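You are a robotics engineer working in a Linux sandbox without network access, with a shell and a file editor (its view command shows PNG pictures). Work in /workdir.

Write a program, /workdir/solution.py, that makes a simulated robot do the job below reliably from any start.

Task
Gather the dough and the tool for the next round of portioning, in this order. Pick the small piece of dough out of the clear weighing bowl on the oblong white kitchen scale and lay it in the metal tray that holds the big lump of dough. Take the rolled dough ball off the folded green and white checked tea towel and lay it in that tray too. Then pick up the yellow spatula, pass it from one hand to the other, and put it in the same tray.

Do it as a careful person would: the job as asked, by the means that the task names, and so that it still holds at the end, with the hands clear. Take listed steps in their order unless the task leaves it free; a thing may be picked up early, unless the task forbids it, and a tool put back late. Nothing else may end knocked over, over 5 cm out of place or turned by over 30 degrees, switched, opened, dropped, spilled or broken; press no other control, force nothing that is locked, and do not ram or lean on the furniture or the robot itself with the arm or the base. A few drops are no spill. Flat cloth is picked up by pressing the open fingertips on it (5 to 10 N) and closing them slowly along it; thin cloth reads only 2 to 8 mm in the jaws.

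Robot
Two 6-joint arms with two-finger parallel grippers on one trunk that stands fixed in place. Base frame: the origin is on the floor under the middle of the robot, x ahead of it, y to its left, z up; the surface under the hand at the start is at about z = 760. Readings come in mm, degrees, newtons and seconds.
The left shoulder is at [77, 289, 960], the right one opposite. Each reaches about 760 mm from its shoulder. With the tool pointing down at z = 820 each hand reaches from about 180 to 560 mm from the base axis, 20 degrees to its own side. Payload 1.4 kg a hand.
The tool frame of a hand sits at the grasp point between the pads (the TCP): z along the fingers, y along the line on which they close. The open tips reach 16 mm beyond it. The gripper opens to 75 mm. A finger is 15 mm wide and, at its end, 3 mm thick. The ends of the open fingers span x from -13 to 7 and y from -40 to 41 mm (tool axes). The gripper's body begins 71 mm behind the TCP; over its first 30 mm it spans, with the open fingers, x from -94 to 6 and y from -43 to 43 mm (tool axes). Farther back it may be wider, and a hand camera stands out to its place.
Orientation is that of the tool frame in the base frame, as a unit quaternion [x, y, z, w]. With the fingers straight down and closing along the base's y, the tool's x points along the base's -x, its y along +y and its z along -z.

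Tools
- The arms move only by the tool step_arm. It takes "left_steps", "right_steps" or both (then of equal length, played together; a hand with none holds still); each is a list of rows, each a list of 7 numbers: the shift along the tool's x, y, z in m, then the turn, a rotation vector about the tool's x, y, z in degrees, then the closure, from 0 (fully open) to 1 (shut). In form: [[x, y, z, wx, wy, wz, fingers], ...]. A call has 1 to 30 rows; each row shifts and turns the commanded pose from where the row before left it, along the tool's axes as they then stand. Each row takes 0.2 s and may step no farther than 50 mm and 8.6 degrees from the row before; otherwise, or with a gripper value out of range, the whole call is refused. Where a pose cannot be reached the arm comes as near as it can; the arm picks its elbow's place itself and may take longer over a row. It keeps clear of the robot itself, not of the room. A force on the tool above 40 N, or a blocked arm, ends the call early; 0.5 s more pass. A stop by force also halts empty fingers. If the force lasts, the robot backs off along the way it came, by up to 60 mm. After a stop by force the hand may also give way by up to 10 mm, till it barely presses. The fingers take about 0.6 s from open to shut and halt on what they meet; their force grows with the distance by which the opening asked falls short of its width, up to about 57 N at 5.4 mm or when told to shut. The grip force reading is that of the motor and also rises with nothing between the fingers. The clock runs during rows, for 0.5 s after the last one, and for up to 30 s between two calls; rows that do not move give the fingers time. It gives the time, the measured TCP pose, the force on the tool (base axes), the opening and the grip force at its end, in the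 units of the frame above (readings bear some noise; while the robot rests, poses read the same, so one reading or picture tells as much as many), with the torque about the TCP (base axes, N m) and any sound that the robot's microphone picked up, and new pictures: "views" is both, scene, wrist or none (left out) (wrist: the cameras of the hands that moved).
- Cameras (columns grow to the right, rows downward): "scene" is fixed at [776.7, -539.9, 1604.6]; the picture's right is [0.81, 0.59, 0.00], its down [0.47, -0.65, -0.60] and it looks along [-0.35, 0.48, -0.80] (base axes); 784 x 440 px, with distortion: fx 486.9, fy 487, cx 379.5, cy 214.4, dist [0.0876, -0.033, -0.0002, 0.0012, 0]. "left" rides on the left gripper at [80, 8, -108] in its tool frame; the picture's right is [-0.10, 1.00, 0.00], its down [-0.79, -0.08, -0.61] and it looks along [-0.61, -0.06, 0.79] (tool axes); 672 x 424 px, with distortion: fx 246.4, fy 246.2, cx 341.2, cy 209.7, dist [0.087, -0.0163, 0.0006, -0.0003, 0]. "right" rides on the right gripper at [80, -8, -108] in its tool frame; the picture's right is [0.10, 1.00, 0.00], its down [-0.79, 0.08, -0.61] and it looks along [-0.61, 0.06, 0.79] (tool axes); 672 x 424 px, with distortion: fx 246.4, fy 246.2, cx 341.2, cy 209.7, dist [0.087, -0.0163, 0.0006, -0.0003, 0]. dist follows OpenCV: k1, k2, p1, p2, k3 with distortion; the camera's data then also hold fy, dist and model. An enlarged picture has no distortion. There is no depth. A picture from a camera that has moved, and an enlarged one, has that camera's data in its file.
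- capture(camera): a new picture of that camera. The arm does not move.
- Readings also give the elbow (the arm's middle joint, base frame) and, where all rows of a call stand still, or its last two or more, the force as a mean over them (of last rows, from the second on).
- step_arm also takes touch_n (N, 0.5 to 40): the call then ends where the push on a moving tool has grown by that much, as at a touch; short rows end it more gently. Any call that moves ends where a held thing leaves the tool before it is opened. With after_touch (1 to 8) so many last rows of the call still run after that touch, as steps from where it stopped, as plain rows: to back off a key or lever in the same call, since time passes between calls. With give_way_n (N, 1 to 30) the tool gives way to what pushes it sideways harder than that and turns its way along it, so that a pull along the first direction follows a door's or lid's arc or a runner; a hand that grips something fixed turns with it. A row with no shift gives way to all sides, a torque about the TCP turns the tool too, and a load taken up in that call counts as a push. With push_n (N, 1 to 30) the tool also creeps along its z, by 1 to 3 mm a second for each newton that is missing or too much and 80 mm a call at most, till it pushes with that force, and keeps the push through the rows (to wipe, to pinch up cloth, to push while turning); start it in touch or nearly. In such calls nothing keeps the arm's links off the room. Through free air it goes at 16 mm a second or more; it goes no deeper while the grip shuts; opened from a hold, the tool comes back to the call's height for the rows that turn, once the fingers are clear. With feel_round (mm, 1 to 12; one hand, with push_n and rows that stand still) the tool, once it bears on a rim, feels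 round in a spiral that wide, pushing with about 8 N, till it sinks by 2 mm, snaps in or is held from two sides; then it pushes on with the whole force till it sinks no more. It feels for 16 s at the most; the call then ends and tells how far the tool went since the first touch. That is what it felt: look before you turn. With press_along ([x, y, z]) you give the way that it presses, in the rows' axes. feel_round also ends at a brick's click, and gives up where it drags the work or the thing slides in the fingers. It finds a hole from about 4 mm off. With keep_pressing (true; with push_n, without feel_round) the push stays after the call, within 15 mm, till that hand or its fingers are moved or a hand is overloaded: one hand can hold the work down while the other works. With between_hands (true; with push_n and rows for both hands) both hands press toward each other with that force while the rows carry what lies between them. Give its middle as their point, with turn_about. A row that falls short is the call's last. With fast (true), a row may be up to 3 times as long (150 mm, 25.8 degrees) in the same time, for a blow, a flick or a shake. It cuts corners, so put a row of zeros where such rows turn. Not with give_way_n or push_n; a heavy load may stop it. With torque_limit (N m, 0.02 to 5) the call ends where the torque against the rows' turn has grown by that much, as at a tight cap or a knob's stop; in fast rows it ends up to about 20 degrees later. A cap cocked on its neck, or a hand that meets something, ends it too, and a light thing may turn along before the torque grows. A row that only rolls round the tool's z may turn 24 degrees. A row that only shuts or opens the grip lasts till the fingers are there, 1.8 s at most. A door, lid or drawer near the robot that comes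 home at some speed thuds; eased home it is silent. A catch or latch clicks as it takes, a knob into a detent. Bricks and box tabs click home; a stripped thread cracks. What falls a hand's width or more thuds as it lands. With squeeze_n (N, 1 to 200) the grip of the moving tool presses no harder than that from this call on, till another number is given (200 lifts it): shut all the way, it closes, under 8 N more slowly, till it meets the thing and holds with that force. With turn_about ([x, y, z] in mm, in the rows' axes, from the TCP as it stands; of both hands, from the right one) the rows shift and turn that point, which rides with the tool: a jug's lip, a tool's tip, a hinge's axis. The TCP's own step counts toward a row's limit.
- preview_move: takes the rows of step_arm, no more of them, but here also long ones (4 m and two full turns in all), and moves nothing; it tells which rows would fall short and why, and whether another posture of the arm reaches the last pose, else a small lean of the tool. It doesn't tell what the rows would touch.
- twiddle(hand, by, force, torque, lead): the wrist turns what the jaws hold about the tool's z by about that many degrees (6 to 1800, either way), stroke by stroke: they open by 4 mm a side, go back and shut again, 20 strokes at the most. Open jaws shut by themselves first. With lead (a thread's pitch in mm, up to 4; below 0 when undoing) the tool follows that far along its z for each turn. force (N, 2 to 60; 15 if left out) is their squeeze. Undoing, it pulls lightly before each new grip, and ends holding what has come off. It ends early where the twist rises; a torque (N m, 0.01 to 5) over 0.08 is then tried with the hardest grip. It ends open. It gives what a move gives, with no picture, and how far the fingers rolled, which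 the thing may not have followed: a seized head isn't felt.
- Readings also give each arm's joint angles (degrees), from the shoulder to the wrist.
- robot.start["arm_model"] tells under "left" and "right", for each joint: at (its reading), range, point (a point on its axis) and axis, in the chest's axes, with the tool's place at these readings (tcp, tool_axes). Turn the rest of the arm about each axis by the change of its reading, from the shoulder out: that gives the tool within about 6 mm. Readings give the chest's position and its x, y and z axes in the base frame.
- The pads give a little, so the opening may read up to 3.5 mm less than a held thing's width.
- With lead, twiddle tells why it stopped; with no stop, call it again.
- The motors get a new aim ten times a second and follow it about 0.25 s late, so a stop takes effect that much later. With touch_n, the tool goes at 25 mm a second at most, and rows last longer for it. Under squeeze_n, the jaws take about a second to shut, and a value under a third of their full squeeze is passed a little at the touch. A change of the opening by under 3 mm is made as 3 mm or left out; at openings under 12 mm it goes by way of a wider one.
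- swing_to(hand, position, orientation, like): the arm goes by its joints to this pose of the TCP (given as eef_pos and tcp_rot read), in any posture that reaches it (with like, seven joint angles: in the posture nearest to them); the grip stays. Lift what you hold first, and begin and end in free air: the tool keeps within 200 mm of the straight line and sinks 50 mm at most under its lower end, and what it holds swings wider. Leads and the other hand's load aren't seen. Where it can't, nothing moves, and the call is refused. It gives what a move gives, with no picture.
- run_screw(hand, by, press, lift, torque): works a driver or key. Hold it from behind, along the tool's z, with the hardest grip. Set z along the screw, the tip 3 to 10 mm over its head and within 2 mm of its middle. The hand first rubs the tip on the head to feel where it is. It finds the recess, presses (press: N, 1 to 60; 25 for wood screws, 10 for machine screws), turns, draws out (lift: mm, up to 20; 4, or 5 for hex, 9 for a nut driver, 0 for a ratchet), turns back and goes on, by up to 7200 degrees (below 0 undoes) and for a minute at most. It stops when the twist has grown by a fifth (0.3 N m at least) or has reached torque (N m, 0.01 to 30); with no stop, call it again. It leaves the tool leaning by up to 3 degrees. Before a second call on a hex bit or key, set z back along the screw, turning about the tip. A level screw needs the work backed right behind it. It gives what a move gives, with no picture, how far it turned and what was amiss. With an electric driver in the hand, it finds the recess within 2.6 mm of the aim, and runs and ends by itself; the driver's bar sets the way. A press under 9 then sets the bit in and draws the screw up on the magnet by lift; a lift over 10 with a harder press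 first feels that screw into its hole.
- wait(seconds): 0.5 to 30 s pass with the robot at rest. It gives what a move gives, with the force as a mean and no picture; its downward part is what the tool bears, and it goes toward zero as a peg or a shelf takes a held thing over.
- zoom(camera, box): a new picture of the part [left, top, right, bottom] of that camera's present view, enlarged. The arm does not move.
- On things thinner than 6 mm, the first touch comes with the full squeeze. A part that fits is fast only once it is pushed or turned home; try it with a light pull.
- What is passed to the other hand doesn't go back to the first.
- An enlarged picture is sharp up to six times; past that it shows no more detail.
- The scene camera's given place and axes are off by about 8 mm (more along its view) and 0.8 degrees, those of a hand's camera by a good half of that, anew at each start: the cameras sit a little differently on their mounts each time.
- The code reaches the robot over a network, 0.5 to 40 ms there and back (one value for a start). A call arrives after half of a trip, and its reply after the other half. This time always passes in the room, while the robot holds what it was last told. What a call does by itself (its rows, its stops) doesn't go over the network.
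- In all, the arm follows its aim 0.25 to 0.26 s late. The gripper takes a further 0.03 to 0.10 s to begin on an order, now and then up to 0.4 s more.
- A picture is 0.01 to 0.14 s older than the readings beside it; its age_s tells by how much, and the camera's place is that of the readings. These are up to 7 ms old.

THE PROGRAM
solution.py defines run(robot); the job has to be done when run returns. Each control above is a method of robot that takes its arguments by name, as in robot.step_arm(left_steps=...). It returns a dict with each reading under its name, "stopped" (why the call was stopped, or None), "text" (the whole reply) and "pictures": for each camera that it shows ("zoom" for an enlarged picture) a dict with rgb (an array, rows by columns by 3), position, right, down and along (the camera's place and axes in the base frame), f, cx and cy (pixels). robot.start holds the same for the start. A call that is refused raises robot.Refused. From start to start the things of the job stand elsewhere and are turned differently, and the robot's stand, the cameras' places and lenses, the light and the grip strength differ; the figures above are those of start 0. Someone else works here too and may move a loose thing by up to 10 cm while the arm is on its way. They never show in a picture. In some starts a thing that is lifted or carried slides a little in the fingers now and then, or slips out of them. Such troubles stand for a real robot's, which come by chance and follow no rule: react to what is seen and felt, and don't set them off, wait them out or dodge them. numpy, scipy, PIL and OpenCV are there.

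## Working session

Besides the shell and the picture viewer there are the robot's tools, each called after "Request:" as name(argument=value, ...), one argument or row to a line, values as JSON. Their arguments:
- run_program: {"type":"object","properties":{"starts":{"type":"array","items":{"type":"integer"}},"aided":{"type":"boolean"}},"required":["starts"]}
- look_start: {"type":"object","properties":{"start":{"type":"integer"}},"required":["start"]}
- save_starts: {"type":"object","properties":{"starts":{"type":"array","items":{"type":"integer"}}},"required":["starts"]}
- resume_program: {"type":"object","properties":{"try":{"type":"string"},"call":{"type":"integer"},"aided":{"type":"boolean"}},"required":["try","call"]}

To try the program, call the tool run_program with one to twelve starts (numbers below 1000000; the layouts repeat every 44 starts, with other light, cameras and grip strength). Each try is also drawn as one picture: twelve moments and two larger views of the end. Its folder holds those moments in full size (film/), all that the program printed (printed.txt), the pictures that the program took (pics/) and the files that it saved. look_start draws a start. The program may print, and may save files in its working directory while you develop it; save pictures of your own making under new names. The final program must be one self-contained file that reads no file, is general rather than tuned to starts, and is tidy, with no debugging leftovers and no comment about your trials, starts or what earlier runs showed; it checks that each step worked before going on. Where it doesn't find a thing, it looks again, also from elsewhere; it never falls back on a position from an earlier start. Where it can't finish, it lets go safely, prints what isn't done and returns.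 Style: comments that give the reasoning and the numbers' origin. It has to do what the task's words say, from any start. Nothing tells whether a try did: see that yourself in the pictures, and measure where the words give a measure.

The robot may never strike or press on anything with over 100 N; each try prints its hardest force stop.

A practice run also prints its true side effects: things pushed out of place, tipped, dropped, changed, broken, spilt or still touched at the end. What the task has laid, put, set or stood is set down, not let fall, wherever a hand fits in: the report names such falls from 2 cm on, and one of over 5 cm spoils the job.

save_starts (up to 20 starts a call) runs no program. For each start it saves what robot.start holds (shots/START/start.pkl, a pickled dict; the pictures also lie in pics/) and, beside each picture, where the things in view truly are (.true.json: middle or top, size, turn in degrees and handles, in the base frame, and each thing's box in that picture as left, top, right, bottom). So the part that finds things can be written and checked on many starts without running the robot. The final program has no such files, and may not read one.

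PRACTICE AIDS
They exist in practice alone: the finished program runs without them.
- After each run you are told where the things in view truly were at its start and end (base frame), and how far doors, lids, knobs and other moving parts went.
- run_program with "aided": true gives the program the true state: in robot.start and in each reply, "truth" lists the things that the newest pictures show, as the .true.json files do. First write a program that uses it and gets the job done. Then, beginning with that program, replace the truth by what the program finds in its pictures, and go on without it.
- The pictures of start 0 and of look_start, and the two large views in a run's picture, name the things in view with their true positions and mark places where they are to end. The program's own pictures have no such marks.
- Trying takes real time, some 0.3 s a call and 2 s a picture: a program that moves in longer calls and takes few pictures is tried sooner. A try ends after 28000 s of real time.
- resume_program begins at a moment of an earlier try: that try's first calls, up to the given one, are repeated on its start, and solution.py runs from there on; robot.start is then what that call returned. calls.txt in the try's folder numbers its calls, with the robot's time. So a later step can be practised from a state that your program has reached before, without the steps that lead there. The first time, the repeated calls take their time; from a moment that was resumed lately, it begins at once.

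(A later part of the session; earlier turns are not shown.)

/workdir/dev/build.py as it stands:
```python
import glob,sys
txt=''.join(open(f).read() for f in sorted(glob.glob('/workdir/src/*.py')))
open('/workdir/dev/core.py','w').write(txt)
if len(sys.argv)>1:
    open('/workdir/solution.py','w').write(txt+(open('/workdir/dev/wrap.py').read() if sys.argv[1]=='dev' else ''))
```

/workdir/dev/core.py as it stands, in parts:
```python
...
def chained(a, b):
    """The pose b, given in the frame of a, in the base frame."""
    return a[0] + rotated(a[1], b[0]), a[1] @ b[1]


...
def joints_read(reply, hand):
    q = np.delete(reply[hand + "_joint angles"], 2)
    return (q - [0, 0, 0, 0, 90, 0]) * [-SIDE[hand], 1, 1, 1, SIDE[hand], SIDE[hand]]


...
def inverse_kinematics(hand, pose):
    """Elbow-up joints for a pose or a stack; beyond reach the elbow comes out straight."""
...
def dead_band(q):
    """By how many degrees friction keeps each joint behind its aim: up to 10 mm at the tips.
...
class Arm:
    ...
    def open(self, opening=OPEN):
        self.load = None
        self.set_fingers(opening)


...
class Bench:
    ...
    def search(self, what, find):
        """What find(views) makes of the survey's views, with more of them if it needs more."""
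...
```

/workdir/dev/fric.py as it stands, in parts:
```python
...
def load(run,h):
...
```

Request:
run_program(
  starts=[288,300,301,302,303,313,315,324,325,333,340,342],
  aided=true,
)

```text
start 288: the program ran to its end; ended at 368 s after 194 calls; force stops 0; side effects: none; picture: runs/058_start288/film.png
truly, at the start (base frame, mm): dough piece middle [643.0, -336.0, 812.0]; work tray top [608.0, -81.0, 763.0], turned -86.0 degrees; dough ball middle [380.0, -230.0, 786.0]; spatula middle [273.0, 120.0, 763.0], turned -68.0 degrees; work tray middle [608.0, -81.0, 774.0], turned -86.0 degrees; folded tea towel middle [355.0, -205.0, 768.0], turned -90.0 degrees; dough ball middle [514.0, 148.0, 773.0]; scale zero button middle [532.0, -328.0, 787.0], slid to -0.0 (shut 0.0, open 2.0); dough ball middle [574.0, 97.0, 774.0]; dough ball middle [561.0, 145.0, 774.0]; scale power button middle [604.0, -277.0, 787.0], slid to -0.0 (shut 0.0, open 2.0); dough piece middle [617.0, -97.0, 773.0]; dough ball middle [561.0, 195.0, 772.0]; dough piece middle [601.0, -21.0, 770.0]; dough piece middle [637.0, -125.0, 771.0]; dough piece middle [647.0, -100.0, 772.0]
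truly, at the end (base frame, mm): dough piece middle [598.0, -175.0, 771.0]; work tray top [608.0, -81.0, 763.0], turned -86.0 degrees; dough ball middle [506.0, -96.0, 772.0]; spatula middle [539.0, -88.0, 766.0], turned 98.0 degrees; work tray middle [608.0, -81.0, 774.0], turned -86.0 degrees; folded tea towel middle [355.0, -205.0, 768.0], turned -90.0 degrees; scale zero button middle [532.0, -328.0, 787.0], slid to -0.0 (shut 0.0, open 2.0); dough ball middle [550.0, 334.0, 774.0]
truly, parts that move: scale zero button slides from 0 (shut) to 2 (open) mm: -0 at the start, -0 to -0 on the way, -0 at the end; scale power button slides from 0 (shut) to 2 (open) mm: -0 at the start, -0 to -0 on the way, -0 at the end; round scale tare button slides from 0 (shut) to 2 (open) mm: -0 at the start, -0 to -0 on the way, -0 at the end; round scale power button slides from 0 (shut) to 2 (open) mm: -0 at the start, -0 to -0 on the way, -0 at the end
the spatula: it has been moved

start 300: the program ran to its end; ended at 356 s after 183 calls; force stops 0; side effects: none; picture: runs/058_start300/film.png
truly, at the start (base frame, mm): dough piece middle [643.0, -386.0, 812.0]; work tray top [608.0, -131.0, 763.0], turned -86.0 degrees; dough ball middle [380.0, -280.0, 786.0]; spatula middle [328.0, -28.0, 763.0], turned 107.0 degrees; work tray middle [608.0, -131.0, 774.0], turned -86.0 degrees; folded tea towel middle [355.0, -255.0, 768.0], turned -90.0 degrees; dough ball middle [514.0, 97.0, 773.0]; scale zero button middle [532.0, -379.0, 787.0], slid to -0.0 (shut 0.0, open 2.0); dough ball middle [562.0, 94.0, 774.0]; scale power button middle [603.0, -327.0, 787.0], slid to -0.0 (shut 0.0, open 2.0); dough ball middle [561.0, 145.0, 772.0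]; dough ball middle [574.0, 47.0, 774.0]; dough ball middle [561.0, 189.0, 774.0]; tray of dough balls middle [566.0, 175.0, 774.0], turned -87.0 degrees; dough piece middle [617.0, -147.0, 773.0]; weighing bowl middle [622.0, -429.0, 833.0], turned -144.0 degrees
truly, at the end (base frame, mm): dough piece middle [591.0, -218.0, 771.0]; work tray top [609.0, -131.0, 763.0], turned -86.0 degrees; dough ball middle [568.0, -129.0, 773.0]; spatula middle [520.0, -119.0, 766.0], turned 91.0 degrees; work tray middle [609.0, -131.0, 774.0], turned -86.0 degrees; folded tea towel middle [355.0, -255.0, 768.0], turned -90.0 degrees; scale zero button middle [532.0, -379.0, 787.0], slid to -0.0 (shut 0.0, open 2.0); weighing bowl middle [623.0, -430.0, 833.0], turned -148.0 degrees; kitchen scale middle [604.0, -404.0, 780.0], turned -144.0 degrees
truly, parts that move: scale zero button slides from 0 (shut) to 2 (open) mm: -0 at the start, -0 to -0 on the way, -0 at the end; scale power button slides from 0 (shut) to 2 (open) mm: -0 at the start, -0 to -0 on the way, -0 at the end; round scale tare button slides from 0 (shut) to 2 (open) mm: -0 at the start, -0 to -0 on the way, -0 at the end; round scale power button slides from 0 (shut) to 2 (open) mm: -0 at the start, -0 to -0 on the way, -0 at the end
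the spatula: it has been moved

start 301: the program ran to its end; ended at 339 s after 168 calls; force stops 0; side effects: none; picture: runs/058_start301/film.png
truly, at the start (base frame, mm): dough piece middle [643.0, -336.0, 812.0]; work tray top [608.0, -81.0, 763.0], turned -86.0 degrees; dough ball middle [380.0, -230.0, 786.0]; spatula middle [257.0, -31.0, 763.0], turned -150.0 degrees; work tray middle [608.0, -81.0, 774.0], turned -86.0 degrees; folded tea towel middle [355.0, -205.0, 768.0], turned -90.0 degrees; scale zero button middle [532.0, -328.0, 787.0], slid to -0.0 (shut 0.0, open 2.0); dough ball middle [514.0, 148.0, 773.0]; scale power button middle [604.0, -277.0, 787.0], slid to -0.0 (shut 0.0, open 2.0); weighing bowl middle [622.0, -378.0, 833.0], turned -144.0 degrees; dough ball middle [561.0, 145.0, 774.0]; dough ball middle [574.0, 97.0, 774.0]; kitchen scale middle [604.0, -354.0, 780.0], turned -144.0 degrees; dough piece middle [617.0, -97.0, 773.0]; dough piece middle [637.0, -125.0, 771.0]; dough ball middle [561.0, 195.0, 772.0]
truly, at the end (base frame, mm): dough piece middle [592.0, -169.0, 771.0]; work tray top [608.0, -81.0, 763.0], turned -86.0 degrees; dough ball middle [576.0, -65.0, 773.0]; spatula middle [516.0, -70.0, 766.0], turned 94.0 degrees; work tray middle [608.0, -81.0, 774.0], turned -86.0 degrees; folded tea towel middle [355.0, -205.0, 768.0], turned -90.0 degrees; scale zero button middle [532.0, -328.0, 787.0], slid to -0.0 (shut 0.0, open 2.0); dough ball middle [550.0, 334.0, 774.0]
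truly, parts that move: scale zero button slides from 0 (shut) to 2 (open) mm: -0 at the start, -0 to -0 on the way, -0 at the end; scale power button slides from 0 (shut) to 2 (open) mm: -0 at the start, -0 to -0 on the way, -0 at the end; round scale power button slides from 0 (shut) to 2 (open) mm: -0 at the start, -0 to -0 on the way, -0 at the end; round scale tare button slides from 0 (shut) to 2 (open) mm: -0 at the start, -0 to -0 on the way, -0 at the end

start 302: the program ran to its end; ended at 403 s after 210 calls; force stops 0; side effects: none; picture: runs/058_start302/film.png
truly, at the start (base frame, mm): dough piece middle [643.0, -336.0, 812.0]; work tray top [608.0, -81.0, 763.0], turned -86.0 degrees; dough ball middle [380.0, -230.0, 786.0]; spatula middle [259.0, 72.0, 763.0], turned 3.0 degrees; work tray middle [608.0, -81.0, 774.0], turned -86.0 degrees; folded tea towel middle [355.0, -205.0, 768.0], turned -90.0 degrees; dough ball middle [514.0, 148.0, 773.0]; scale zero button middle [532.0, -328.0, 787.0], slid to -0.0 (shut 0.0, open 2.0); dough ball middle [561.0, 145.0, 774.0]; dough ball middle [574.0, 97.0, 774.0]; dough ball middle [561.0, 195.0, 772.0]; scale power button middle [604.0, -277.0, 787.0], slid to -0.0 (shut 0.0, open 2.0); dough ball middle [561.0, 239.0, 774.0]; tray of dough balls middle [566.0, 226.0, 774.0], turned -87.0 degrees; dough ball middle [604.0, 148.0, 772.0]; dough ball middle [620.0, 101.0, 773.0]
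truly, at the end (base frame, mm): dough piece middle [597.0, -171.0, 773.0]; work tray top [608.0, -81.0, 763.0], turned -86.0 degrees; dough ball middle [576.0, -63.0, 774.0]; spatula middle [517.0, -102.0, 766.0], turned -86.0 degrees; work tray middle [608.0, -81.0, 774.0], turned -86.0 degrees; folded tea towel middle [355.0, -205.0, 768.0], turned -90.0 degrees; scale zero button middle [532.0, -328.0, 787.0], slid to -0.0 (shut 0.0, open 2.0); dough ball middle [550.0, 334.0, 774.0]
truly, parts that move: scale zero button slides from 0 (shut) to 2 (open) mm: -0 at the start, -0 to -0 on the way, -0 at the end; scale power button slides from 0 (shut) to 2 (open) mm: -0 at the start, -0 to -0 on the way, -0 at the end; round scale tare button slides from 0 (shut) to 2 (open) mm: -0 at the start, -0 to -0 on the way, -0 at the end; round scale power button slides from 0 (shut) to 2 (open) mm: -0 at the start, -0 to -0 on the way, -0 at the end
the piece of dough: it isn't in the right hand any more

start 303: the program ran to its end; ended at 343 s after 173 calls; force stops 0; side effects: none; picture: runs/058_start303/film.png
truly, at the start (base frame, mm): dough piece middle [288.0, -692.0, 812.0]; work tray top [443.0, -487.0, 763.0], turned -131.0 degrees; dough ball middle [177.0, -431.0, 786.0]; spatula middle [310.0, -154.0, 763.0], turned -45.0 degrees; work tray middle [443.0, -487.0, 774.0], turned -131.0 degrees; folded tea towel middle [177.0, -396.0, 768.0], turned -135.0 degrees; dough piece middle [480.0, -440.0, 770.0]; dough piece middle [439.0, -504.0, 773.0]; dough piece middle [432.0, -539.0, 771.0]; dough piece middle [457.0, -528.0, 772.0]; dough ball middle [545.0, -337.0, 774.0]; scale zero button middle [215.0, -609.0, 787.0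], slid to -0.0 (shut 0.0, open 2.0); scale power button middle [302.0, -622.0, 787.0], slid to -0.0 (shut 0.0, open 2.0); dough ball middle [538.0, -259.0, 773.0]; dough piece middle [448.0, -577.0, 770.0]; dough piece middle [470.0, -562.0, 771.0]
truly, at the end (base frame, mm): dough piece middle [314.0, -492.0, 771.0]; work tray top [443.0, -487.0, 763.0], turned -131.0 degrees; dough ball middle [384.0, -555.0, 773.0]; spatula middle [401.0, -434.0, 766.0], turned 63.0 degrees; work tray middle [443.0, -487.0, 774.0], turned -131.0 degrees; folded tea towel middle [177.0, -396.0, 768.0], turned -135.0 degrees; scale zero button middle [215.0, -609.0, 787.0], slid to -0.0 (shut 0.0, open 2.0); scale power button middle [302.0, -622.0, 787.0], slid to -0.0 (shut 0.0, open 2.0); weighing bowl middle [243.0, -705.0, 833.0], turned 172.0 degrees; kitchen scale middle [248.0, -677.0, 780.0], turned 171.0 degrees; dough piece middle [438.0, -504.0, 773.0]; dough piece middle [432.0, -539.0, 771.0]; dough piece middle [457.0, -528.0, 772.0]; dough piece middle [447.0, -577.0, 770.0]; dough piece middle [480.0, -440.0, 770.0]; dough piece middle [470.0, -562.0, 771.0]
truly, parts that move: scale zero button slides from 0 (shut) to 2 (open) mm: -0 at the start, -0 to -0 on the way, -0 at the end; scale power button slides from 0 (shut) to 2 (open) mm: -0 at the start, -0 to -0 on the way, -0 at the end; round scale tare button slides from 0 (shut) to 2 (open) mm: -0 at the start, -0 to -0 on the way, -0 at the end; round scale power button slides from 0 (shut) to 2 (open) mm: -0 at the start, -0 to -0 on the way, -0 at the end

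start 313: the program ran to its end; ended at 576 s after 262 calls; force stops 0; side effects: none; picture: runs/058_start313/film.png
truly, at the start (base frame, mm): dough piece middle [763.0, 218.0, 812.0]; work tray top [558.0, 373.0, 763.0], turned -41.0 degrees; dough ball middle [502.0, 106.0, 786.0]; spatula middle [255.0, 189.0, 763.0], turned -14.0 degrees; work tray middle [558.0, 373.0, 774.0], turned -41.0 degrees; dough ball middle [329.0, 468.0, 773.0]; dough ball middle [365.0, 499.0, 774.0]; dough ball middle [329.0, 535.0, 772.0]; dough ball middle [407.0, 475.0, 774.0]; dough ball middle [298.0, 566.0, 774.0]; tray of dough balls middle [311.0, 560.0, 774.0], turned -42.0 degrees; dough ball middle [393.0, 532.0, 772.0]; dough ball middle [361.0, 569.0, 773.0]; folded tea towel middle [467.0, 106.0, 768.0], turned -45.0 degrees; dough ball middle [438.0, 510.0, 773.0]; dough ball middle [262.0, 603.0, 773.0]
truly, at the end (base frame, mm): dough piece middle [622.0, 303.0, 771.0]; work tray top [557.0, 373.0, 763.0], turned -41.0 degrees; dough ball middle [453.0, 330.0, 773.0]; spatula middle [533.0, 303.0, 766.0], turned -52.0 degrees; work tray middle [557.0, 373.0, 774.0], turned -41.0 degrees; dough ball middle [329.0, 468.0, 773.0]; dough ball middle [329.0, 535.0, 772.0]; dough ball middle [298.0, 566.0, 774.0]; dough ball middle [365.0, 499.0, 774.0]; tray of dough balls middle [311.0, 560.0, 774.0], turned -42.0 degrees; dough ball middle [262.0, 603.0, 773.0]; dough ball middle [223.0, 625.0, 774.0]; dough ball middle [317.0, 605.0, 773.0]; dough ball middle [361.0, 569.0, 773.0]; dough ball middle [407.0, 475.0, 774.0]; dough ball middle [393.0, 532.0, 772.0]
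truly, parts that move: scale zero button slides from 0 (shut) to 2 (open) mm: -0 at the start, -0 to -0 on the way, -0 at the end; scale power button slides from 0 (shut) to 2 (open) mm: -0 at the start, -0 to -0 on the way, -0 at the end; round scale power button slides from 0 (shut) to 2 (open) mm: -0 at the start, -0 to -0 on the way, -0 at the end; round scale tare button slides from 0 (shut) to 2 (open) mm: -0 at the start, -0 to -0 on the way, -0 at the end
the dough ball: the left arm was stopped in row 4 (left hand): the held thing left the tool; the commanded pose is now the measured one
the spatula: the right arm can't reach [253. 194. 774.]

start 315: the program ran to its end; ended at 648 s after 297 calls; force stops 0; side effects: none; picture: runs/058_start315/film.png
truly, at the start (base frame, mm): dough piece middle [743.0, -136.0, 812.0]; work tray top [708.0, 119.0, 763.0], turned -86.0 degrees; dough ball middle [480.0, -30.0, 786.0]; spatula middle [351.0, 207.0, 763.0], turned 172.0 degrees; work tray middle [708.0, 119.0, 774.0], turned -86.0 degrees; folded tea towel middle [455.0, -5.0, 768.0], turned -90.0 degrees; scale zero button middle [632.0, -128.0, 787.0], slid to -0.0 (shut 0.0, open 2.0); dough ball middle [614.0, 348.0, 773.0]
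truly, at the end (base frame, mm): dough piece middle [680.0, 32.0, 772.0]; work tray top [708.0, 119.0, 763.0], turned -86.0 degrees; dough ball middle [677.0, 129.0, 773.0]; spatula middle [622.0, 119.0, 766.0], turned 95.0 degrees; work tray middle [708.0, 119.0, 774.0], turned -86.0 degrees
truly, parts that move: scale zero button slides from 0 (shut) to 2 (open) mm: -0 at the start, -0 to -0 on the way, -0 at the end; scale power button slides from 0 (shut) to 2 (open) mm: -0 at the start, -0 to -0 on the way, -0 at the end; round scale tare button slides from 0 (shut) to 2 (open) mm: -0 at the start, -0 to -0 on the way, -0 at the end; round scale power button slides from 0 (shut) to 2 (open) mm: -0 at the start, -0 to -0 on the way, -0 at the end
the dough ball: it isn't in the left hand any more
the spatula: it has been moved

start 324: the program ran to its end; ended at 404 s after 216 calls; force stops 0; side effects: none; picture: runs/058_start324/film.png
truly, at the start (base frame, mm): dough piece middle [253.0, -727.0, 812.0]; work tray top [408.0, -522.0, 763.0], turned -131.0 degrees; dough ball middle [142.0, -467.0, 786.0]; spatula middle [231.0, -135.0, 763.0], turned -88.0 degrees; work tray middle [408.0, -522.0, 774.0], turned -131.0 degrees; folded tea towel middle [142.0, -431.0, 768.0], turned -135.0 degrees; dough piece middle [445.0, -475.0, 770.0]; dough piece middle [403.0, -540.0, 773.0]; dough piece middle [397.0, -574.0, 771.0]; dough ball middle [510.0, -372.0, 774.0]; dough piece middle [422.0, -563.0, 772.0]; dough ball middle [503.0, -294.0, 773.0]; scale power button middle [267.0, -658.0, 787.0], slid to -0.0 (shut 0.0, open 2.0); scale zero button middle [180.0, -644.0, 787.0], slid to -0.0 (shut 0.0, open 2.0); dough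 ball middle [535.0, -330.0, 774.0]; dough piece middle [412.0, -613.0, 770.0]
truly, at the end (base frame, mm): dough piece middle [341.0, -567.0, 771.0]; work tray top [408.0, -523.0, 763.0], turned -131.0 degrees; dough ball middle [365.0, -514.0, 773.0]; spatula middle [349.0, -451.0, 766.0], turned 45.0 degrees; work tray middle [408.0, -523.0, 774.0], turned -131.0 degrees; folded tea towel middle [141.0, -431.0, 768.0], turned -135.0 degrees; scale zero button middle [180.0, -644.0, 787.0], slid to -0.0 (shut 0.0, open 2.0); scale power button middle [267.0, -658.0, 787.0], slid to -0.0 (shut 0.0, open 2.0); dough piece middle [403.0, -540.0, 773.0]; dough piece middle [397.0, -575.0, 771.0]; dough piece middle [422.0, -564.0, 772.0]; dough piece middle [445.0, -475.0, 770.0]; weighing bowl middle [208.0, -743.0, 833.0], turned 171.0 degrees; dough piece middle [413.0, -613.0, 770.0]; kitchen scale middle [212.0, -713.0, 780.0], turned 171.0 degrees; dough piece middle [435.0, -598.0, 771.0]
truly, parts that move: scale power button slides from 0 (shut) to 2 (open) mm: -0 at the start, -0 to -0 on the way, -0 at the end; scale zero button slides from 0 (shut) to 2 (open) mm: -0 at the start, -0 to -0 on the way, -0 at the end; round scale tare button slides from 0 (shut) to 2 (open) mm: -0 at the start, -0 to -0 on the way, -0 at the end; round scale power button slides from 0 (shut) to 2 (open) mm: -0 at the start, -0 to -0 on the way, -0 at the end
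the dough ball: it isn't in the right hand any more

start 325: the program ran to its end; ended at 466 s after 231 calls; force stops 0; side effects: scale bowl was pushed out of place; picture: runs/058_start325/film.png
truly, at the start (base frame, mm): dough piece middle [743.0, -336.0, 812.0]; work tray top [708.0, -81.0, 763.0], turned -86.0 degrees; dough ball middle [480.0, -230.0, 786.0]; spatula middle [303.0, -41.0, 763.0], turned -6.0 degrees; work tray middle [708.0, -81.0, 774.0], turned -86.0 degrees; folded tea towel middle [455.0, -205.0, 768.0], turned -90.0 degrees; dough ball middle [614.0, 147.0, 773.0]; scale zero button middle [632.0, -329.0, 787.0], slid to -0.0 (shut 0.0, open 2.0)
truly, at the end (base frame, mm): dough piece middle [693.0, -173.0, 771.0]; work tray top [708.0, -81.0, 763.0], turned -86.0 degrees; dough ball middle [666.0, -75.0, 775.0]; spatula middle [615.0, -72.0, 766.0], turned 93.0 degrees; work tray middle [708.0, -81.0, 774.0], turned -86.0 degrees; folded tea towel middle [455.0, -205.0, 768.0], turned -90.0 degrees
truly, parts that move: scale zero button slides from 0 (shut) to 2 (open) mm: -0 at the start, -0 to -0 on the way, -0 at the end; scale power button slides from 0 (shut) to 2 (open) mm: -0 at the start, -0 to -0 on the way, -0 at the end; round scale tare button slides from 0 (shut) to 2 (open) mm: -0 at the start, -0 to -0 on the way, -0 at the end; round scale power button slides from 0 (shut) to 2 (open) mm: -0 at the start, -0 to -0 on the way, -0 at the end
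the dough ball: it isn't in the right hand any more
Not tidied up: the right arm is held up 13 mm short.

start 333: the program ran to its end; ended at 446 s after 216 calls; force stops 0; side effects: none; picture: runs/058_start333/film.png
truly, at the start (base frame, mm): dough piece middle [727.0, 182.0, 812.0]; work tray top [523.0, 337.0, 763.0], turned -41.0 degrees; dough ball middle [467.0, 71.0, 786.0]; spatula middle [244.0, 180.0, 763.0], turned -23.0 degrees; work tray middle [523.0, 337.0, 774.0], turned -41.0 degrees; dough ball middle [294.0, 432.0, 773.0]; dough ball middle [330.0, 464.0, 774.0]; dough ball middle [372.0, 439.0, 774.0]; dough ball middle [294.0, 499.0, 772.0]; dough ball middle [358.0, 497.0, 772.0]; dough ball middle [263.0, 530.0, 774.0]; tray of dough balls middle [276.0, 524.0, 774.0], turned -42.0 degrees; dough ball middle [403.0, 474.0, 773.0]; dough ball middle [326.0, 533.0, 773.0]; dough ball middle [385.0, 531.0, 773.0]; dough ball middle [282.0, 569.0, 773.0]
truly, at the end (base frame, mm): dough piece middle [521.0, 211.0, 771.0]; work tray top [523.0, 337.0, 763.0], turned -41.0 degrees; dough ball middle [466.0, 252.0, 773.0]; spatula middle [479.0, 305.0, 766.0], turned 154.0 degrees; work tray middle [523.0, 337.0, 774.0], turned -41.0 degrees; dough ball middle [263.0, 530.0, 774.0]; dough ball middle [294.0, 432.0, 773.0]; dough ball middle [294.0, 499.0, 772.0]; tray of dough balls middle [276.0, 524.0, 774.0], turned -42.0 degrees; dough ball middle [227.0, 567.0, 773.0]; dough ball middle [330.0, 464.0, 774.0]; dough ball middle [282.0, 569.0, 773.0]; dough ball middle [326.0, 533.0, 773.0]; dough ball middle [188.0, 590.0, 774.0]; dough ball middle [249.0, 595.0, 772.0]; dough ball middle [358.0, 497.0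, 772.0]
truly, parts that move: scale zero button slides from 0 (shut) to 2 (open) mm: -0 at the start, -0 to -0 on the way, -0 at the end; scale power button slides from 0 (shut) to 2 (open) mm: -0 at the start, -0 to -0 on the way, -0 at the end; round scale tare button slides from 0 (shut) to 2 (open) mm: -0 at the start, -0 to -0 on the way, -0 at the end; round scale power button slides from 0 (shut) to 2 (open) mm: -0 at the start, -0 to -0 on the way, -0 at the end

start 340: the program ran to its end; ended at 515 s after 238 calls; force stops 0; side effects: none; picture: runs/058_start340/film.png
truly, at the start (base frame, mm): dough piece middle [763.0, 218.0, 812.0]; work tray top [558.0, 373.0, 763.0], turned -41.0 degrees; dough ball middle [502.0, 106.0, 786.0]; spatula middle [247.0, 198.0, 763.0], turned 50.0 degrees; work tray middle [558.0, 373.0, 774.0], turned -41.0 degrees; dough ball middle [330.0, 468.0, 773.0]; folded tea towel middle [467.0, 106.0, 768.0], turned -45.0 degrees; dough ball middle [366.0, 499.0, 774.0]; dough ball middle [407.0, 474.0, 774.0]; dough ball middle [329.0, 535.0, 772.0]; dough ball middle [393.0, 532.0, 772.0]; dough ball middle [299.0, 566.0, 774.0]; dough ball middle [438.0, 510.0, 773.0]; tray of dough balls middle [311.0, 560.0, 774.0], turned -42.0 degrees; dough ball middle [361.0, 568.0, 773.0]; dough piece middle [510.0, 410.0, 770.0]
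truly, at the end (base frame, mm): dough piece middle [454.0, 321.0, 771.0]; work tray top [558.0, 373.0, 763.0], turned -41.0 degrees; dough ball middle [524.0, 361.0, 773.0]; spatula middle [609.0, 308.0, 766.0], turned -148.0 degrees; work tray middle [558.0, 373.0, 774.0], turned -41.0 degrees; dough ball middle [330.0, 468.0, 773.0]; dough ball middle [329.0, 535.0, 772.0]; dough ball middle [299.0, 566.0, 774.0]; dough ball middle [366.0, 499.0, 774.0]; tray of dough balls middle [311.0, 560.0, 774.0], turned -42.0 degrees; dough ball middle [263.0, 603.0, 773.0]; dough ball middle [224.0, 625.0, 774.0]; dough ball middle [318.0, 605.0, 773.0]; dough ball middle [361.0, 568.0, 773.0]; dough ball middle [407.0, 474.0, 774.0]; dough ball middle [393.0, 532.0, 772.0]
truly, parts that move: scale zero button slides from 0 (shut) to 2 (open) mm: -0 at the start, -0 to -0 on the way, -0 at the end; scale power button slides from 0 (shut) to 2 (open) mm: -0 at the start, -0 to -0 on the way, -0 at the end; round scale power button slides from 0 (shut) to 2 (open) mm: -0 at the start, -0 to -0 on the way, -0 at the end; round scale tare button slides from 0 (shut) to 2 (open) mm: -0 at the start, -0 to -0 on the way, -0 at the end

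start 342: the program ran to its end; ended at 473 s after 237 calls; force stops 0; side effects: none; picture: runs/058_start342/film.png
truly, at the start (base frame, mm): dough piece middle [288.0, -692.0, 812.0]; work tray top [443.0, -487.0, 763.0], turned -131.0 degrees; dough ball middle [177.0, -431.0, 786.0]; spatula middle [232.0, -179.0, 763.0], turned -48.0 degrees; work tray middle [443.0, -487.0, 774.0], turned -131.0 degrees; folded tea towel middle [177.0, -396.0, 768.0], turned -135.0 degrees; dough piece middle [480.0, -440.0, 770.0]; dough ball middle [538.0, -259.0, 773.0]; dough piece middle [438.0, -505.0, 773.0]; dough ball middle [545.0, -337.0, 774.0]; dough piece middle [432.0, -539.0, 771.0]; dough ball middle [570.0, -295.0, 774.0]; dough piece middle [457.0, -528.0, 772.0]; scale zero button middle [215.0, -609.0, 787.0], slid to -0.0 (shut 0.0, open 2.0); dough ball middle [580.0, -367.0, 773.0]; scale power button middle [302.0, -622.0, 787.0], slid to -0.0 (shut 0.0, open 2.0)
truly, at the end (base frame, mm): dough piece middle [369.0, -542.0, 771.0]; work tray top [443.0, -487.0, 763.0], turned -131.0 degrees; dough ball middle [444.0, -628.0, 773.0]; spatula middle [384.0, -426.0, 766.0], turned 54.0 degrees; work tray middle [443.0, -487.0, 774.0], turned -131.0 degrees; folded tea towel middle [174.0, -395.0, 768.0], turned -135.0 degrees; scale zero button middle [215.0, -609.0, 787.0], slid to -0.0 (shut 0.0, open 2.0); scale power button middle [302.0, -622.0, 787.0], slid to -0.0 (shut 0.0, open 2.0); weighing bowl middle [243.0, -705.0, 833.0], turned 172.0 degrees; kitchen scale middle [248.0, -677.0, 780.0], turned 171.0 degrees; dough piece middle [438.0, -505.0, 773.0]; dough piece middle [432.0, -539.0, 771.0]; dough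 piece middle [457.0, -528.0, 772.0]; dough piece middle [447.0, -577.0, 770.0]; dough piece middle [480.0, -440.0, 770.0]; dough piece middle [470.0, -563.0, 771.0]
truly, parts that move: scale zero button slides from 0 (shut) to 2 (open) mm: -0 at the start, -0 to -0 on the way, -0 at the end; scale power button slides from 0 (shut) to 2 (open) mm: -0 at the start, -0 to -0 on the way, -0 at the end; round scale tare button slides from 0 (shut) to 2 (open) mm: -0 at the start, -0 to -0 on the way, -0 at the end; round scale power button slides from 0 (shut) to 2 (open) mm: -0 at the start, -0 to -0 on the way, -0 at the end
the dough ball: it isn't in the right hand any more
the spatula: it has been moved
```

```bash
cd /workdir; grep -n "plan_stroke\|plan_bowl_turn\|fit bowl\|deliver\|withdraw" runs/058_start325/log.txt | cut -c1-260; tail -60 runs/058_start325/log.txt | cut -c1-230
```

```text
46:[22] fit bowl scene reach 85 -> [ 722.2 -365.8   36. ] 0.71 [('weighing bowl', [722.0, -379.0, 833.0], -144.0)] (0.9s)
54:[24] fit bowl scene reach 100 -> [ 722.2 -366.8   36. ] 0.71 [('weighing bowl', [722.0, -379.0, 833.0], -144.0)] (1.4s)
81:[27] plan_bowl_turn 4.6 [ 692.4 -363.7  126. ] (2.8s)
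82:[27] plan_stroke right [ 604.8 -364.9  860.6] tilt 41 q [   0.   43.   78.   36.  -40. -106.] from [ 722.2 -366.8   36. ] to [ 692.4 -363.7  111. ] goal [ 692.4 -363.7  126. ] (0.1s)
94:[33] fit bowl scene reach 30 -> [ 722.2 -364.8   37. ] 0.65 [('weighing bowl', [722.0, -376.0, 834.0], -142.0)] (0.1s)
111:[41] fit bowl scene reach 30 -> [ 691.4 -359.7  110.5] 0.49 [('weighing bowl', [693.0, -372.0, 833.0], -69.0)] (0.1s)
123:[47] fit bowl scene reach 100 -> [ 692.4 -361.7  112.5] 0.63 [('weighing bowl', [693.0, -373.0, 833.0], -67.0)] (1.3s)
193:[85] deliver the piece of dough done (18.7s)
246:[115] withdraw  (0.1s)
333:[165] deliver the dough ball done (11.8s)
432:[219] deliver the spatula done (8.3s)
433:[219] withdraw  (0.0s)
436:[220] fit bowl scene reach 100 -> [ 693.4 -360.7  111. ] 0.64 [('weighing bowl', [694.0, -373.0, 833.0], -69.0)] (1.3s)
437:[220] plan_stroke right [ 661.2 -473.7  860.6] tilt 41 q [-23.  64.  41.  35.  18. -21.] from [ 693.4 -360.7  111. ] to [ 722.2 -366.8   36. ] goal [ 722.2 -366.8   36. ] (0.1s)
458:[231] withdraw  (0.1s)
[204] follow_spatula right [494.5  63.2 922.6] yaw 24.2 x.z -0.02 y.z 1.00 err [-2.5 10.2  3.6] true yaw 22.0 change [-1.3 -0.1 -0.3] [-1.5 -0.7 -1.4] (0.0s)
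[204] follow_grip True grip [42.6 -0.6 -9.3] [-18.8  -2.1  53.8] (0.1s)
[205]    step r 30 rows -> [590.4 -85.3 844.9] F [-10.8  -4.1   0.8] w 10.1 gf 32.5 
[206]    step r 12 rows -> [ 607.5 -109.8  832.3] F [0.4 0.6 0.5] w 10.1 gf 32.3 
[206] go       miss [-0.9 -1.2  1. ] (0.0s)
[206] travel right [ 607.6 -109.1  821.5] tilt 23 q [20. 63. 45. 52. 12. 74.] miss [-0.9 -1.2  1. ] (0.0s)
[207]    capture scene
[207] look ('scene', 49, 35) (0.8s)
[207] fit tray scene reach 4 -> [709. -72.   4.] 0.71  (0.1s)
[207] fit tray scene reach 110 -> [709. -72.   4.] 0.71  (1.0s)
[208]    step r 4 rows -> [ 607.4 -109.8  832.1] F [ 0.1 -0.1  0.4] w 10.1 gf 32.2 
[210]    capture right
[210] follow_spatula right [605.4 -68.4 813.5] yaw 92.9 x.z 0.00 y.z -0.18 err [1.4 8.6 1.5] true yaw 92.0 change [ 0.6 -0.4 -0.7] [ 0.3  0.3 -0. ] (0.1s)
[210] follow_grip True grip [42.1 -0.2 -8.5] [-19.   -1.8  53.7] (0.2s)
[211]    step r 14 rows -> [ 619.9 -102.8  793.5] F [-5.2 -2.1  0.9] w 10.1 gf 32.1 
[211] go       miss [0.5 0.4 2.2] (0.0s)
[211] settle right miss [0.5 0.4 2.2] rot [ 0.1 -0.1  0.1] (0.0s)
[212]    step r 4 rows -> [ 619.8 -102.7  794.1] F [-8.7 -3.7  0.6] w 24.0 gf 0.2 
[213]    step r 8 rows -> [ 613.4 -112.4  814.7] F [ 3.6  0.5 -2.4] w 24.0 gf 0.1 
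[213] go       miss [-2.  -0.2 -1.6] (0.0s)
[214]    step r 8 rows -> [ 614.1 -113.   861.1] F [-8.1 -2.8 -0.7] w 24.0 gf 0.0 
[214] go       miss [ 0.6 -0.   0.1] (0.0s)
[215]    step r 4 rows -> [ 613.7 -112.7  861.9] F [-7.8 -2.1 -1.1] w 74.6 gf 0.0 
[216]    step r 5 rows -> [ 607.8 -115.4  878.5] F [-2.4 -0.4 -1.7] w 74.6 gf 0.1 
[216] go       miss [-1.8 -1.1  1.4] (0.0s)
[217]    step r 30 rows -> [ 233.8 -484.3 1011.5] F [ 4.1 -4.1  3.2] w 74.6 gf 0.1 
[218]    step r 7 rows -> [ 209.5 -481.4 1019.1] F [ 1.9 -1.8  1.2] w 74.6 gf 0.0 
[218] go       miss [-1.4  0.8 -1.4] (0.0s)
[218] travel right [ 223. -463. 1020.] tilt 0 q [-47.   0.  95.  82.  -4.   4.] miss [-1.4  0.8 -1.4] (0.1s)
[219]    capture scene
[219] look ('scene', 52, 43) (0.8s)
[219] spot scene True [614.4 -60.7 763.2] yaw 94.1 x.z 0.00 y.z -0.00 err [-0.6 11.3 -2.8] true yaw 93.0 (0.1s)
[219] deliver the spatula done (8.3s)
[219] withdraw  (0.0s)
[220]    capture scene
[220] look ('scene', 52, 43) (1.3s)
[220] fit bowl scene reach 100 -> [ 693.4 -360.7  111. ] 0.64 [('weighing bowl', [694.0, -373.0, 833.0], -69.0)] (1.3s)
[220] plan_stroke right [ 661.2 -473.7  860.6] tilt 41 q [-23.  64.  41.  35.  18. -21.] from [ 693.4 -360.7  111. ] to [ 722.2 -366.8   36. ] goal [ 722.2 -366.8   36. ] (0.1s)
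[221]    step r 23 rows -> [ 645.2 -504.2  900.3] F [-10.7   4.7  -1.3] w 74.6 gf 0.1 
[221] go       miss [-1.2  0.4 -4.2] (0.0s)
[221] travel right [ 649.9 -492.7  899.8] tilt 41 q [-25.  64.  32.  45.  19. -19.] miss [-1.2  0.4 -4.2] (0.0s)
[222]    step r 4 rows -> [ 646.2 -503.5  901.5] F [-7.5  3.4 -1.2] w 49.7 gf 0.1 
[223]    step r 14 rows -> [ 654.1 -482.6  847.6] F [ 5.6 -3.4 -0.7] w 49.7 gf 0.0 
[223] go       miss [ -4.3   2.6 -17.4] (0.0s)
[224]    step r 8 rows -> [ 661.1 -485.5  877.6] F [-5.4  2.1 -1.3] w 49.7 gf 0.0 
[224] go       miss [ 2.6 -0.3 10.9] (0.0s)
[225]    step r 6 rows -> [ 655.2 -485.6  852.8] F [ 3.8 -1.8 -0.1] w 49.7 gf 0.0 
[225] go       miss [ -3.5  -0.5 -12.4] (0.0s)
[226]    step r 4 rows -> [ 655.1 -485.6  852.8] F [ 2.7 -1.1  1.2] w 49.7 gf 0.1 
[227]    step r 9 rows -> [ 645.3 -505.1  893.3] F [-8.5  5.6 -0.7] w 49.7 gf 0.1 
[227] go       miss [1.9 0.3 2. ] (0.0s)
[228]    step r 4 rows -> [ 645.4 -505.2  893.3] F [-8.2  4.1 -0.3] w 49.7 gf 0.0 
[229]    step r 8 rows -> [ 628.1 -507.9  909.6] F [ 7.8 -3.5  0.5] w 49.7 gf 0.0 
[229] go       miss [-0.8  0.3 -1.6] (0.0s)
[230]    step r 22 rows -> [ 210.4 -481.1 1018.6] F [ 1.7 -0.8  1. ] w 49.7 gf 0.0 
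[230] go       miss [-0.5  1.3 -2.2] (0.0s)
[230] travel right [ 223. -463. 1020.] tilt 0 q [-47.   0.  95.  82.  -4.   4.] miss [-0.5  1.3 -2.2] (0.0s)
[231]    step r 4 rows -> [ 210.3 -481.  1018.8] F [ 2.6 -2.4  2.3] w 74.6 gf 0.0 
[231] withdraw  (0.1s)
[231] cpu 56.094079031
```

View /workdir/runs/058_start325/film.png

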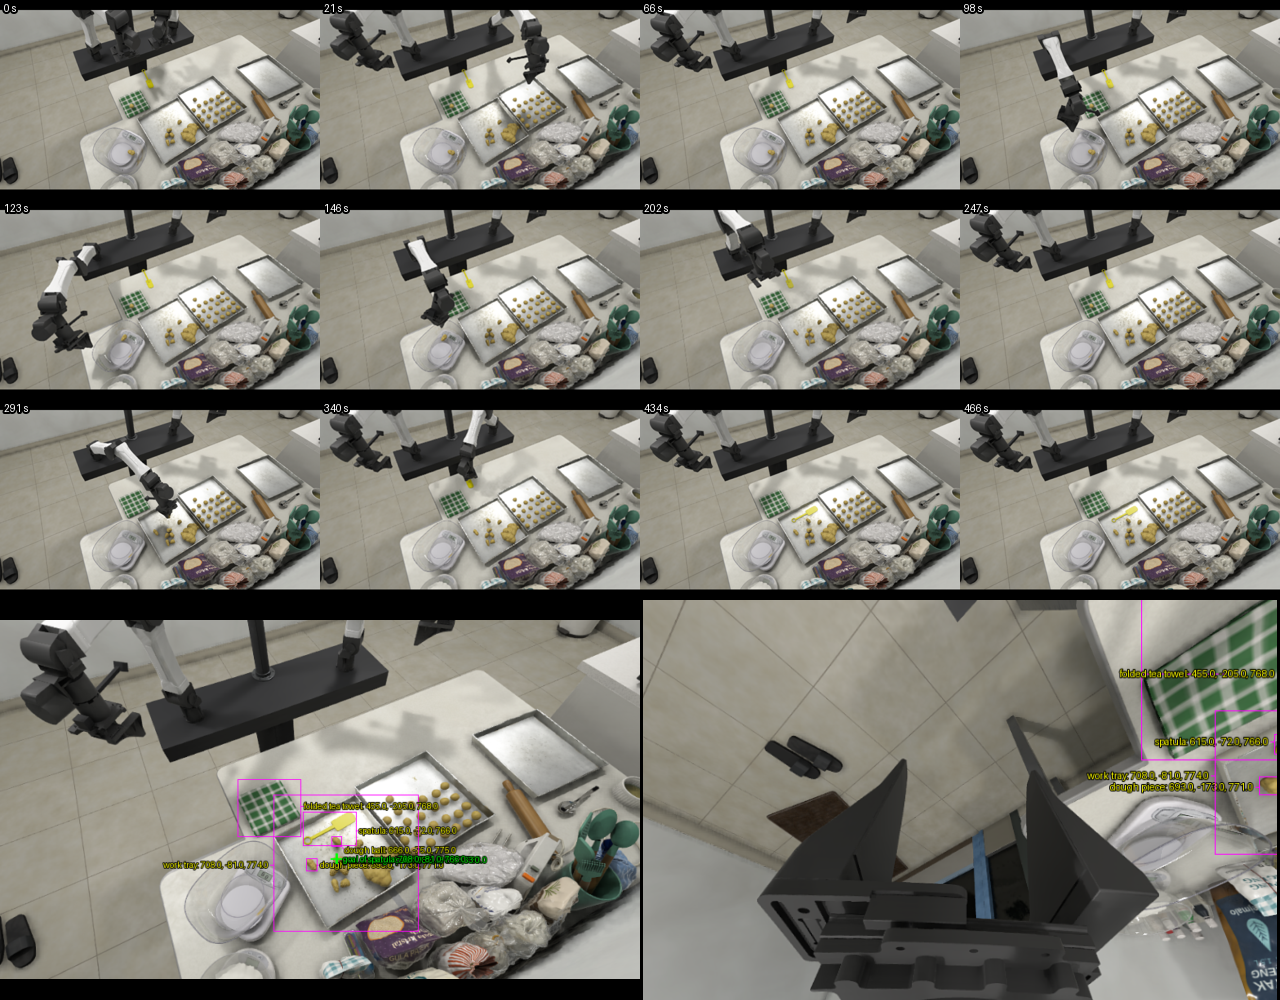

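```bash
cd /workdir; cat > /tmp/j.py <<'E'
import pickle,numpy as np,sys
sys.path.insert(0,'dev')
from core import *
np.set_printoptions(precision=1,suppress=True,linewidth=200)
rec=pickle.load(open('runs/%s/rec.pkl'%sys.argv[1],'rb'))
hand=sys.argv[2]
# integrate the command from the very start
r0=rec[0][2]
def pose_of(r): return np.array(r[hand+'_eef_pos']), Rotation.from_quat(r[hand+'_tcp_rot']).as_matrix()
cmd=pose_of(r0)
for i,(n,k,r) in enumerate(rec):
    if n=='step_arm' and hand+'_steps' in k:
        for row in k[hand+'_steps']:
            cmd=chained(cmd,(1000*np.array(row[:3]),Rotation.from_rotvec(row[3:6],degrees=True).as_matrix()))
        if r['stopped'] or any('out of reach' in key for key in r): cmd=pose_of(r); print(i,'RESET', r['stopped'])
        if int(sys.argv[3])<=i<=int(sys.argv[4]):
            q=joints_read(r,hand); qc=inverse_kinematics(hand,cmd)
            print(i,len(k[hand+'_steps']),'q',q,'cmd-q',qc-q,'band',dead_band(q)/.85,'dpos',cmd[0]-pose_of(r)[0],'F',r[hand+'_force'], [key for key in r if not key.startswith(('left','right','chest','time','text','pictures','stopped','truth','stops'))])
E
python dev/build.py >/dev/null; python /tmp/j.py 058_start325 right 205 231
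```

```text
205 30 q [19.7 51.7 64.9 33.4 19.8 53.3] cmd-q [ 0.4  0.8 -0.6  0.1 -0.4 -0. ] band [0.2 1.  0.6 0.3 0.3 0.3] dpos [-0.2  2.6 -5. ] F [-10.8, -4.1, 0.8] []
206 12 q [19.7 61.6 46.5 50.9 12.3 73.3] cmd-q [ 0.2  1.5 -1.7  1.1 -0.1  0.4] band [0.2 1.  0.6 0.3 0.3 0.3] dpos [-0.1  1.  -5.3] F [0.4, 0.6, 0.5] []
208 4 q [19.7 61.6 46.5 50.9 12.3 73.3] cmd-q [ 0.2  1.5 -1.7  1.1 -0.1  0.4] band [0.2 1.  0.6 0.3 0.3 0.3] dpos [ 0.   1.  -5.1] F [0.1, -0.1, 0.4] []
211 14 q [19.8 70.  38.8 50.7 12.7 73.8] cmd-q [ 0.4  1.5 -1.6  0.9  0.3  0.1] band [0.2 1.1 0.6 0.3 0.3 0.3] dpos [-1.9  3.8 -6.3] F [-5.2, -2.1, 0.9] []
212 4 q [19.9 70.  38.7 50.9 12.6 73.8] cmd-q [ 0.3  1.5 -1.5  0.7  0.4  0.1] band [0.2 1.1 0.6 0.3 0.3 0.3] dpos [-1.8  3.7 -6.9] F [-8.7, -3.7, 0.6] []
213 8 q [19.2 65.9 41.8 52.6 12.8 74.7] cmd-q [-0.  -0.6 -0.6  0.5  0.4 -0. ] band [0.2 1.1 0.6 0.3 0.3 0.3] dpos [1.8 1.9 9.7] F [3.6, 0.5, -2.4] []
214 8 q [19.1 66.  31.4 62.8 12.9 75.1] cmd-q [ 0.   1.7 -2.2  1.2  0.3 -0.2] band [0.2 1.  0.6 0.3 0.3 0.3] dpos [-1.1  1.5 -6.1] F [-8.1, -2.8, -0.7] []
215 4 q [19.1 66.  31.  63.1 12.9 75.1] cmd-q [ 0.   1.7 -1.8  0.9  0.3 -0.2] band [0.2 1.  0.6 0.3 0.3 0.3] dpos [-0.7  1.2 -6.9] F [-7.8, -2.1, -1.1] []
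216 5 q [19.  64.  31.1 65.4 13.  75.1] cmd-q [ 0.2 -0.2 -1.   0.3  0.3 -0.1] band [0.2 1.  0.6 0.3 0.3 0.3] dpos [1.7 2.9 6.9] F [-2.4, -0.4, -1.7] []
217 30 q [-43.8   2.6  94.3  79.7  -2.2   8.2] cmd-q [ 0.4 -0.6  0.7  0.2 -0.6 -0.7] band [0.2 0.5 0.5 0.2 0.3 0.3] dpos [-2.3  3.1  0.2] F [4.1, -4.1, 3.2] []
218 7 q [-47.4  -0.3  95.7  82.1  -3.2   4.7] cmd-q [ 0.4 -0.6  0.6  0.2 -0.4 -1. ] band [0.2 0.5 0.5 0.2 0.3 0.3] dpos [-1.7  3.5 -0.1] F [1.9, -1.8, 1.2] []
221 23 q [-25.5  64.3  32.8  44.6  19.1 -18.9] cmd-q [ 0.5  0.7 -0.7  0.2  0.2 -0.3] band [0.2 1.1 0.6 0.3 0.3 0.3] dpos [ 2.5  5.6 -3.5] F [-10.7, 4.7, -1.3] []
222 4 q [-25.5  64.4  32.4  44.7  19.2 -19. ] cmd-q [ 0.5  0.6 -0.3  0.1  0.1 -0.2] band [0.2 1.1 0.6 0.3 0.3 0.3] dpos [ 1.5  4.9 -4.7] F [-7.5, 3.4, -1.2] []
223 14 q [-23.2  65.1  42.9  34.1  18.2 -20.7] cmd-q [ 0.4  0.1 -1.3  0.7 -0.7 -0.3] band [0.2 1.1 0.6 0.3 0.3 0.3] dpos [3.6 2.5 5.3] F [5.6, -3.4, -0.7] []
224 8 q [-23.1  64.1  39.2  36.4  17.8 -20.7] cmd-q [ 0.4  0.1 -0.3  0.  -0.4  0.2] band [0.2 1.1 0.6 0.3 0.3 0.3] dpos [1.8 2.9 0.2] F [-5.4, 2.1, -1.3] []
225 6 q [-23.3  64.8  42.4  34.4  17.7 -20.5] cmd-q [ 0.2  0.4 -0.7  0.3  0.3 -0. ] band [0.2 1.1 0.6 0.3 0.3 0.3] dpos [1.5 3.1 0.3] F [3.8, -1.8, -0.1] []
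226 4 q [-23.3  64.8  42.4  34.4  17.7 -20.5] cmd-q [ 0.2  0.4 -0.7  0.3  0.3 -0. ] band [0.2 1.1 0.6 0.3 0.3 0.3] dpos [1.6 3.1 0.3] F [2.7, -1.1, 1.2] []
227 9 q [-25.5  64.7  33.3  43.9  19.  -18.6] cmd-q [ 0.1  1.6 -1.7  1.3  0.1  0.2] band [0.2 1.1 0.6 0.3 0.3 0.3] dpos [-0.6  2.1 -8.3] F [-8.5, 5.6, -0.7] []
228 4 q [-25.6  64.8  33.3  43.9  19.  -18.6] cmd-q [ 0.2  1.5 -1.7  1.3  0.1  0.2] band [0.2 1.1 0.6 0.3 0.3 0.3] dpos [-0.7  2.2 -8.3] F [-8.2, 4.1, -0.3] []
229 8 q [-26.6  60.1  38.   45.2  19.5 -17.4] cmd-q [ 0.1 -1.6  1.6 -1.5  0.2 -0.2] band [0.2 1.1 0.6 0.3 0.3 0.3] dpos [2.  0.5 9.5] F [7.8, -3.5, 0.5] []
230 22 q [-47.1  -0.2  95.8  82.   -3.3   4.6] cmd-q [ 0.3 -0.6  0.3  0.4 -0.5 -0.5] band [0.2 0.5 0.5 0.2 0.3 0.3] dpos [-2.3  2.8  1.1] F [1.7, -0.8, 1.0] []
231 4 q [-47.1  -0.3  95.8  82.   -3.4   4.4] cmd-q [ 0.3 -0.5  0.3  0.4 -0.4 -0.3] band [0.2 0.5 0.5 0.2 0.3 0.3] dpos [-2.2  2.7  0.9] F [2.6, -2.4, 2.3] []
```

```bash
cd /workdir; cat > /tmp/st.py <<'E'
import numpy as np,glob,re,sys
np.set_printoptions(precision=1,suppress=True,linewidth=200)
fin=[];
for d in sorted(sum([glob.glob('runs/%s*'%a) for a in sys.argv[1:]],[])):
    try: log=open(d+'/log.txt').read().splitlines()
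    except: continue
    for i,l in enumerate(log):
        m=re.match(r'\[(\d+)\] settle (\w+) miss \[(.*?)\]',l)
        if not m: continue
        v=np.array(m.group(3).split(),float)
        seq=[];j=i-1
        while j>0 and len(seq)<3 and (' go ' in log[j] or 'step' in log[j]):
            if ' go ' in log[j]: seq.insert(0,np.array(re.search(r'\[([^\[]*?)\] \(',log[j]).group(1).split(),float))
            j-=1
        fin.append(np.linalg.norm(v))
        if np.linalg.norm(v)>4: print(d[5:],m.group(1),m.group(2),*seq)
fin=np.array(fin); print(len(fin),np.percentile(fin,[50,75,90,95,99,100]))
E
python /tmp/st.py 049 054 055 058
```

```text
049_start264 40 right [-1.8 -0.3  2.4] [-0.3  0.5  2.5] [ 1.6 -1.8  3.9]
049_start264 150 right [4.4 2.  6.3] [3.7 2.7 5.3] [3.  1.9 5.3]
049_start265 40 right [ 2.9 -0.9  4.9] [ 3.2 -2.3  5.9] [2.1 0.4 4.1]
049_start272 154 right [-0.5  0.3  3.3] [ 0.2 -0.8  3.3] [-0.2  1.6  3.7]
054_start277 41 right [ 2.  -0.4  6. ] [1.7 0.4 5.9] [2.1 0.  6. ]
054_start278 58 right [-3.8  1.1  2.8] [ 5.7 -0.3  3.6] [3.1 0.9 3.7]
054_start279 40 right [ 2.1 -0.4  4.5] [2.  0.5 3.8] [ 2.  -2.5  4.2]
054_start279 159 right [1.8 1.4 4.9] [3.7 0.8 3.6] [3.  2.5 4. ]
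054_start282 66 right [-0.5 -1.4  3.9] [ 2.9 -0.9  4. ] [ 2.8 -0.   3.7]
054_start283 40 right [-0.1 -1.2  4.2] [ 1.8 -0.2  4.1] [ 1.4 -0.9  3.8]
054_start284 161 right [1.8 1.7 4.9] [1.9 1.7 4.5] [2.6 1.3 4.1]
054_start286 41 right [ 2.  -0.6  6.3] [ 2.4 -0.7  5. ] [2.1 0.3 5. ]
054_start287 40 right [-0.6  0.4  3.1] [ 2.5 -0.6  4.1] [3.2 0.5 4. ]
055_start288 40 right [-3.4  1.4  4.1] [ 3.  -0.5  4.7] [4.5 0.2 5.1]
055_start288 83 right [ 5.4  0.6 14.3] [ 6.6  1.  14.8] [1.8 0.6 4.3]
055_start288 111 right [4.  1.4 4.2] [2.5 0.4 3.4] [4.1 1.1 2.7]
055_start288 171 right [0.8 0.1 4. ] [-0.5 -0.3  4.7] [1.6 0.4 4.5]
055_start288 191 right [-3.8 -1.2  2.9] [5.3 2.2 4.3] [ 2.7 -0.3  4.5]
055_start289 62 left [-1.2  0.3  3. ] [ 3.2 -0.1  3.1] [ 1.8 -2.   3.8]
055_start289 211 left [ 0.1 -0.2 11.1] [ 0.9 -0.9  6.7] [ 1.6 -0.8  5.1]
055_start290 77 right [ 2.3 -0.6  4.3] [2.  0.4 5. ] [ 2.  -2.5  4. ]
055_start297 159 right [-4.4 -1.1  1.8] [-3.7 -2.8  2.3] [-3.7 -0.7  1.9]
055_start298 179 right [-5.1  2.7  2.2] [-4.4  2.9  2. ] [-5.5  2.3  1.2]
055_start299 58 right [ 3.1 -0.4  4.4] [ 4.1 -1.5  6.9] [ 3.4 -0.5  5.4]
055_start299 103 right [ 1.5 -1.4  3.8] [2.2 1.5 4.4] [ 1.9 -1.5  3.8]
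058_start288 40 right [2.7 0.2 4. ] [ 2.4 -1.6  3.8] [2.5 0.2 4.1]
058_start300 41 right [-1.6 -0.6  4.9] [-0.5 -0.4  4.2] [ 1.7 -0.2  4.4]
058_start300 175 right [ 0.9 -1.2  3.6] [0.  0.7 4.3] [ 0.6 -0.8  4. ]
058_start302 40 right [ 0.2 -2.1  1.5] [ -2.5   0.8 -10.1] [ 0.5 -2.1  8.6]
058_start313 79 left [-0.2  1.3  1.7] [ 0.6 -1.9  2.2] [3.1 0.4 2.8]
058_start333 187 left [-0.5 -1.7  4.9] [-0.6 -0.1  4.6] [-0.6 -1.4  4.3]
058_start342 85 right [-2.   2.5  3.6] [-1.   2.8  3.7] [-2.2  2.8  3.3]
058_start342 123 right [-1.2  2.1  3.6] [-1.4  1.5  3.7] [-4.7  4.7  3.7]
058_start342 230 right [-3.7  0.   3.6] [-3.2  0.1  3.6] [-3.   0.2  3. ]
434 [1.8 2.5 3.5 4.7 6.4 8.9]
```

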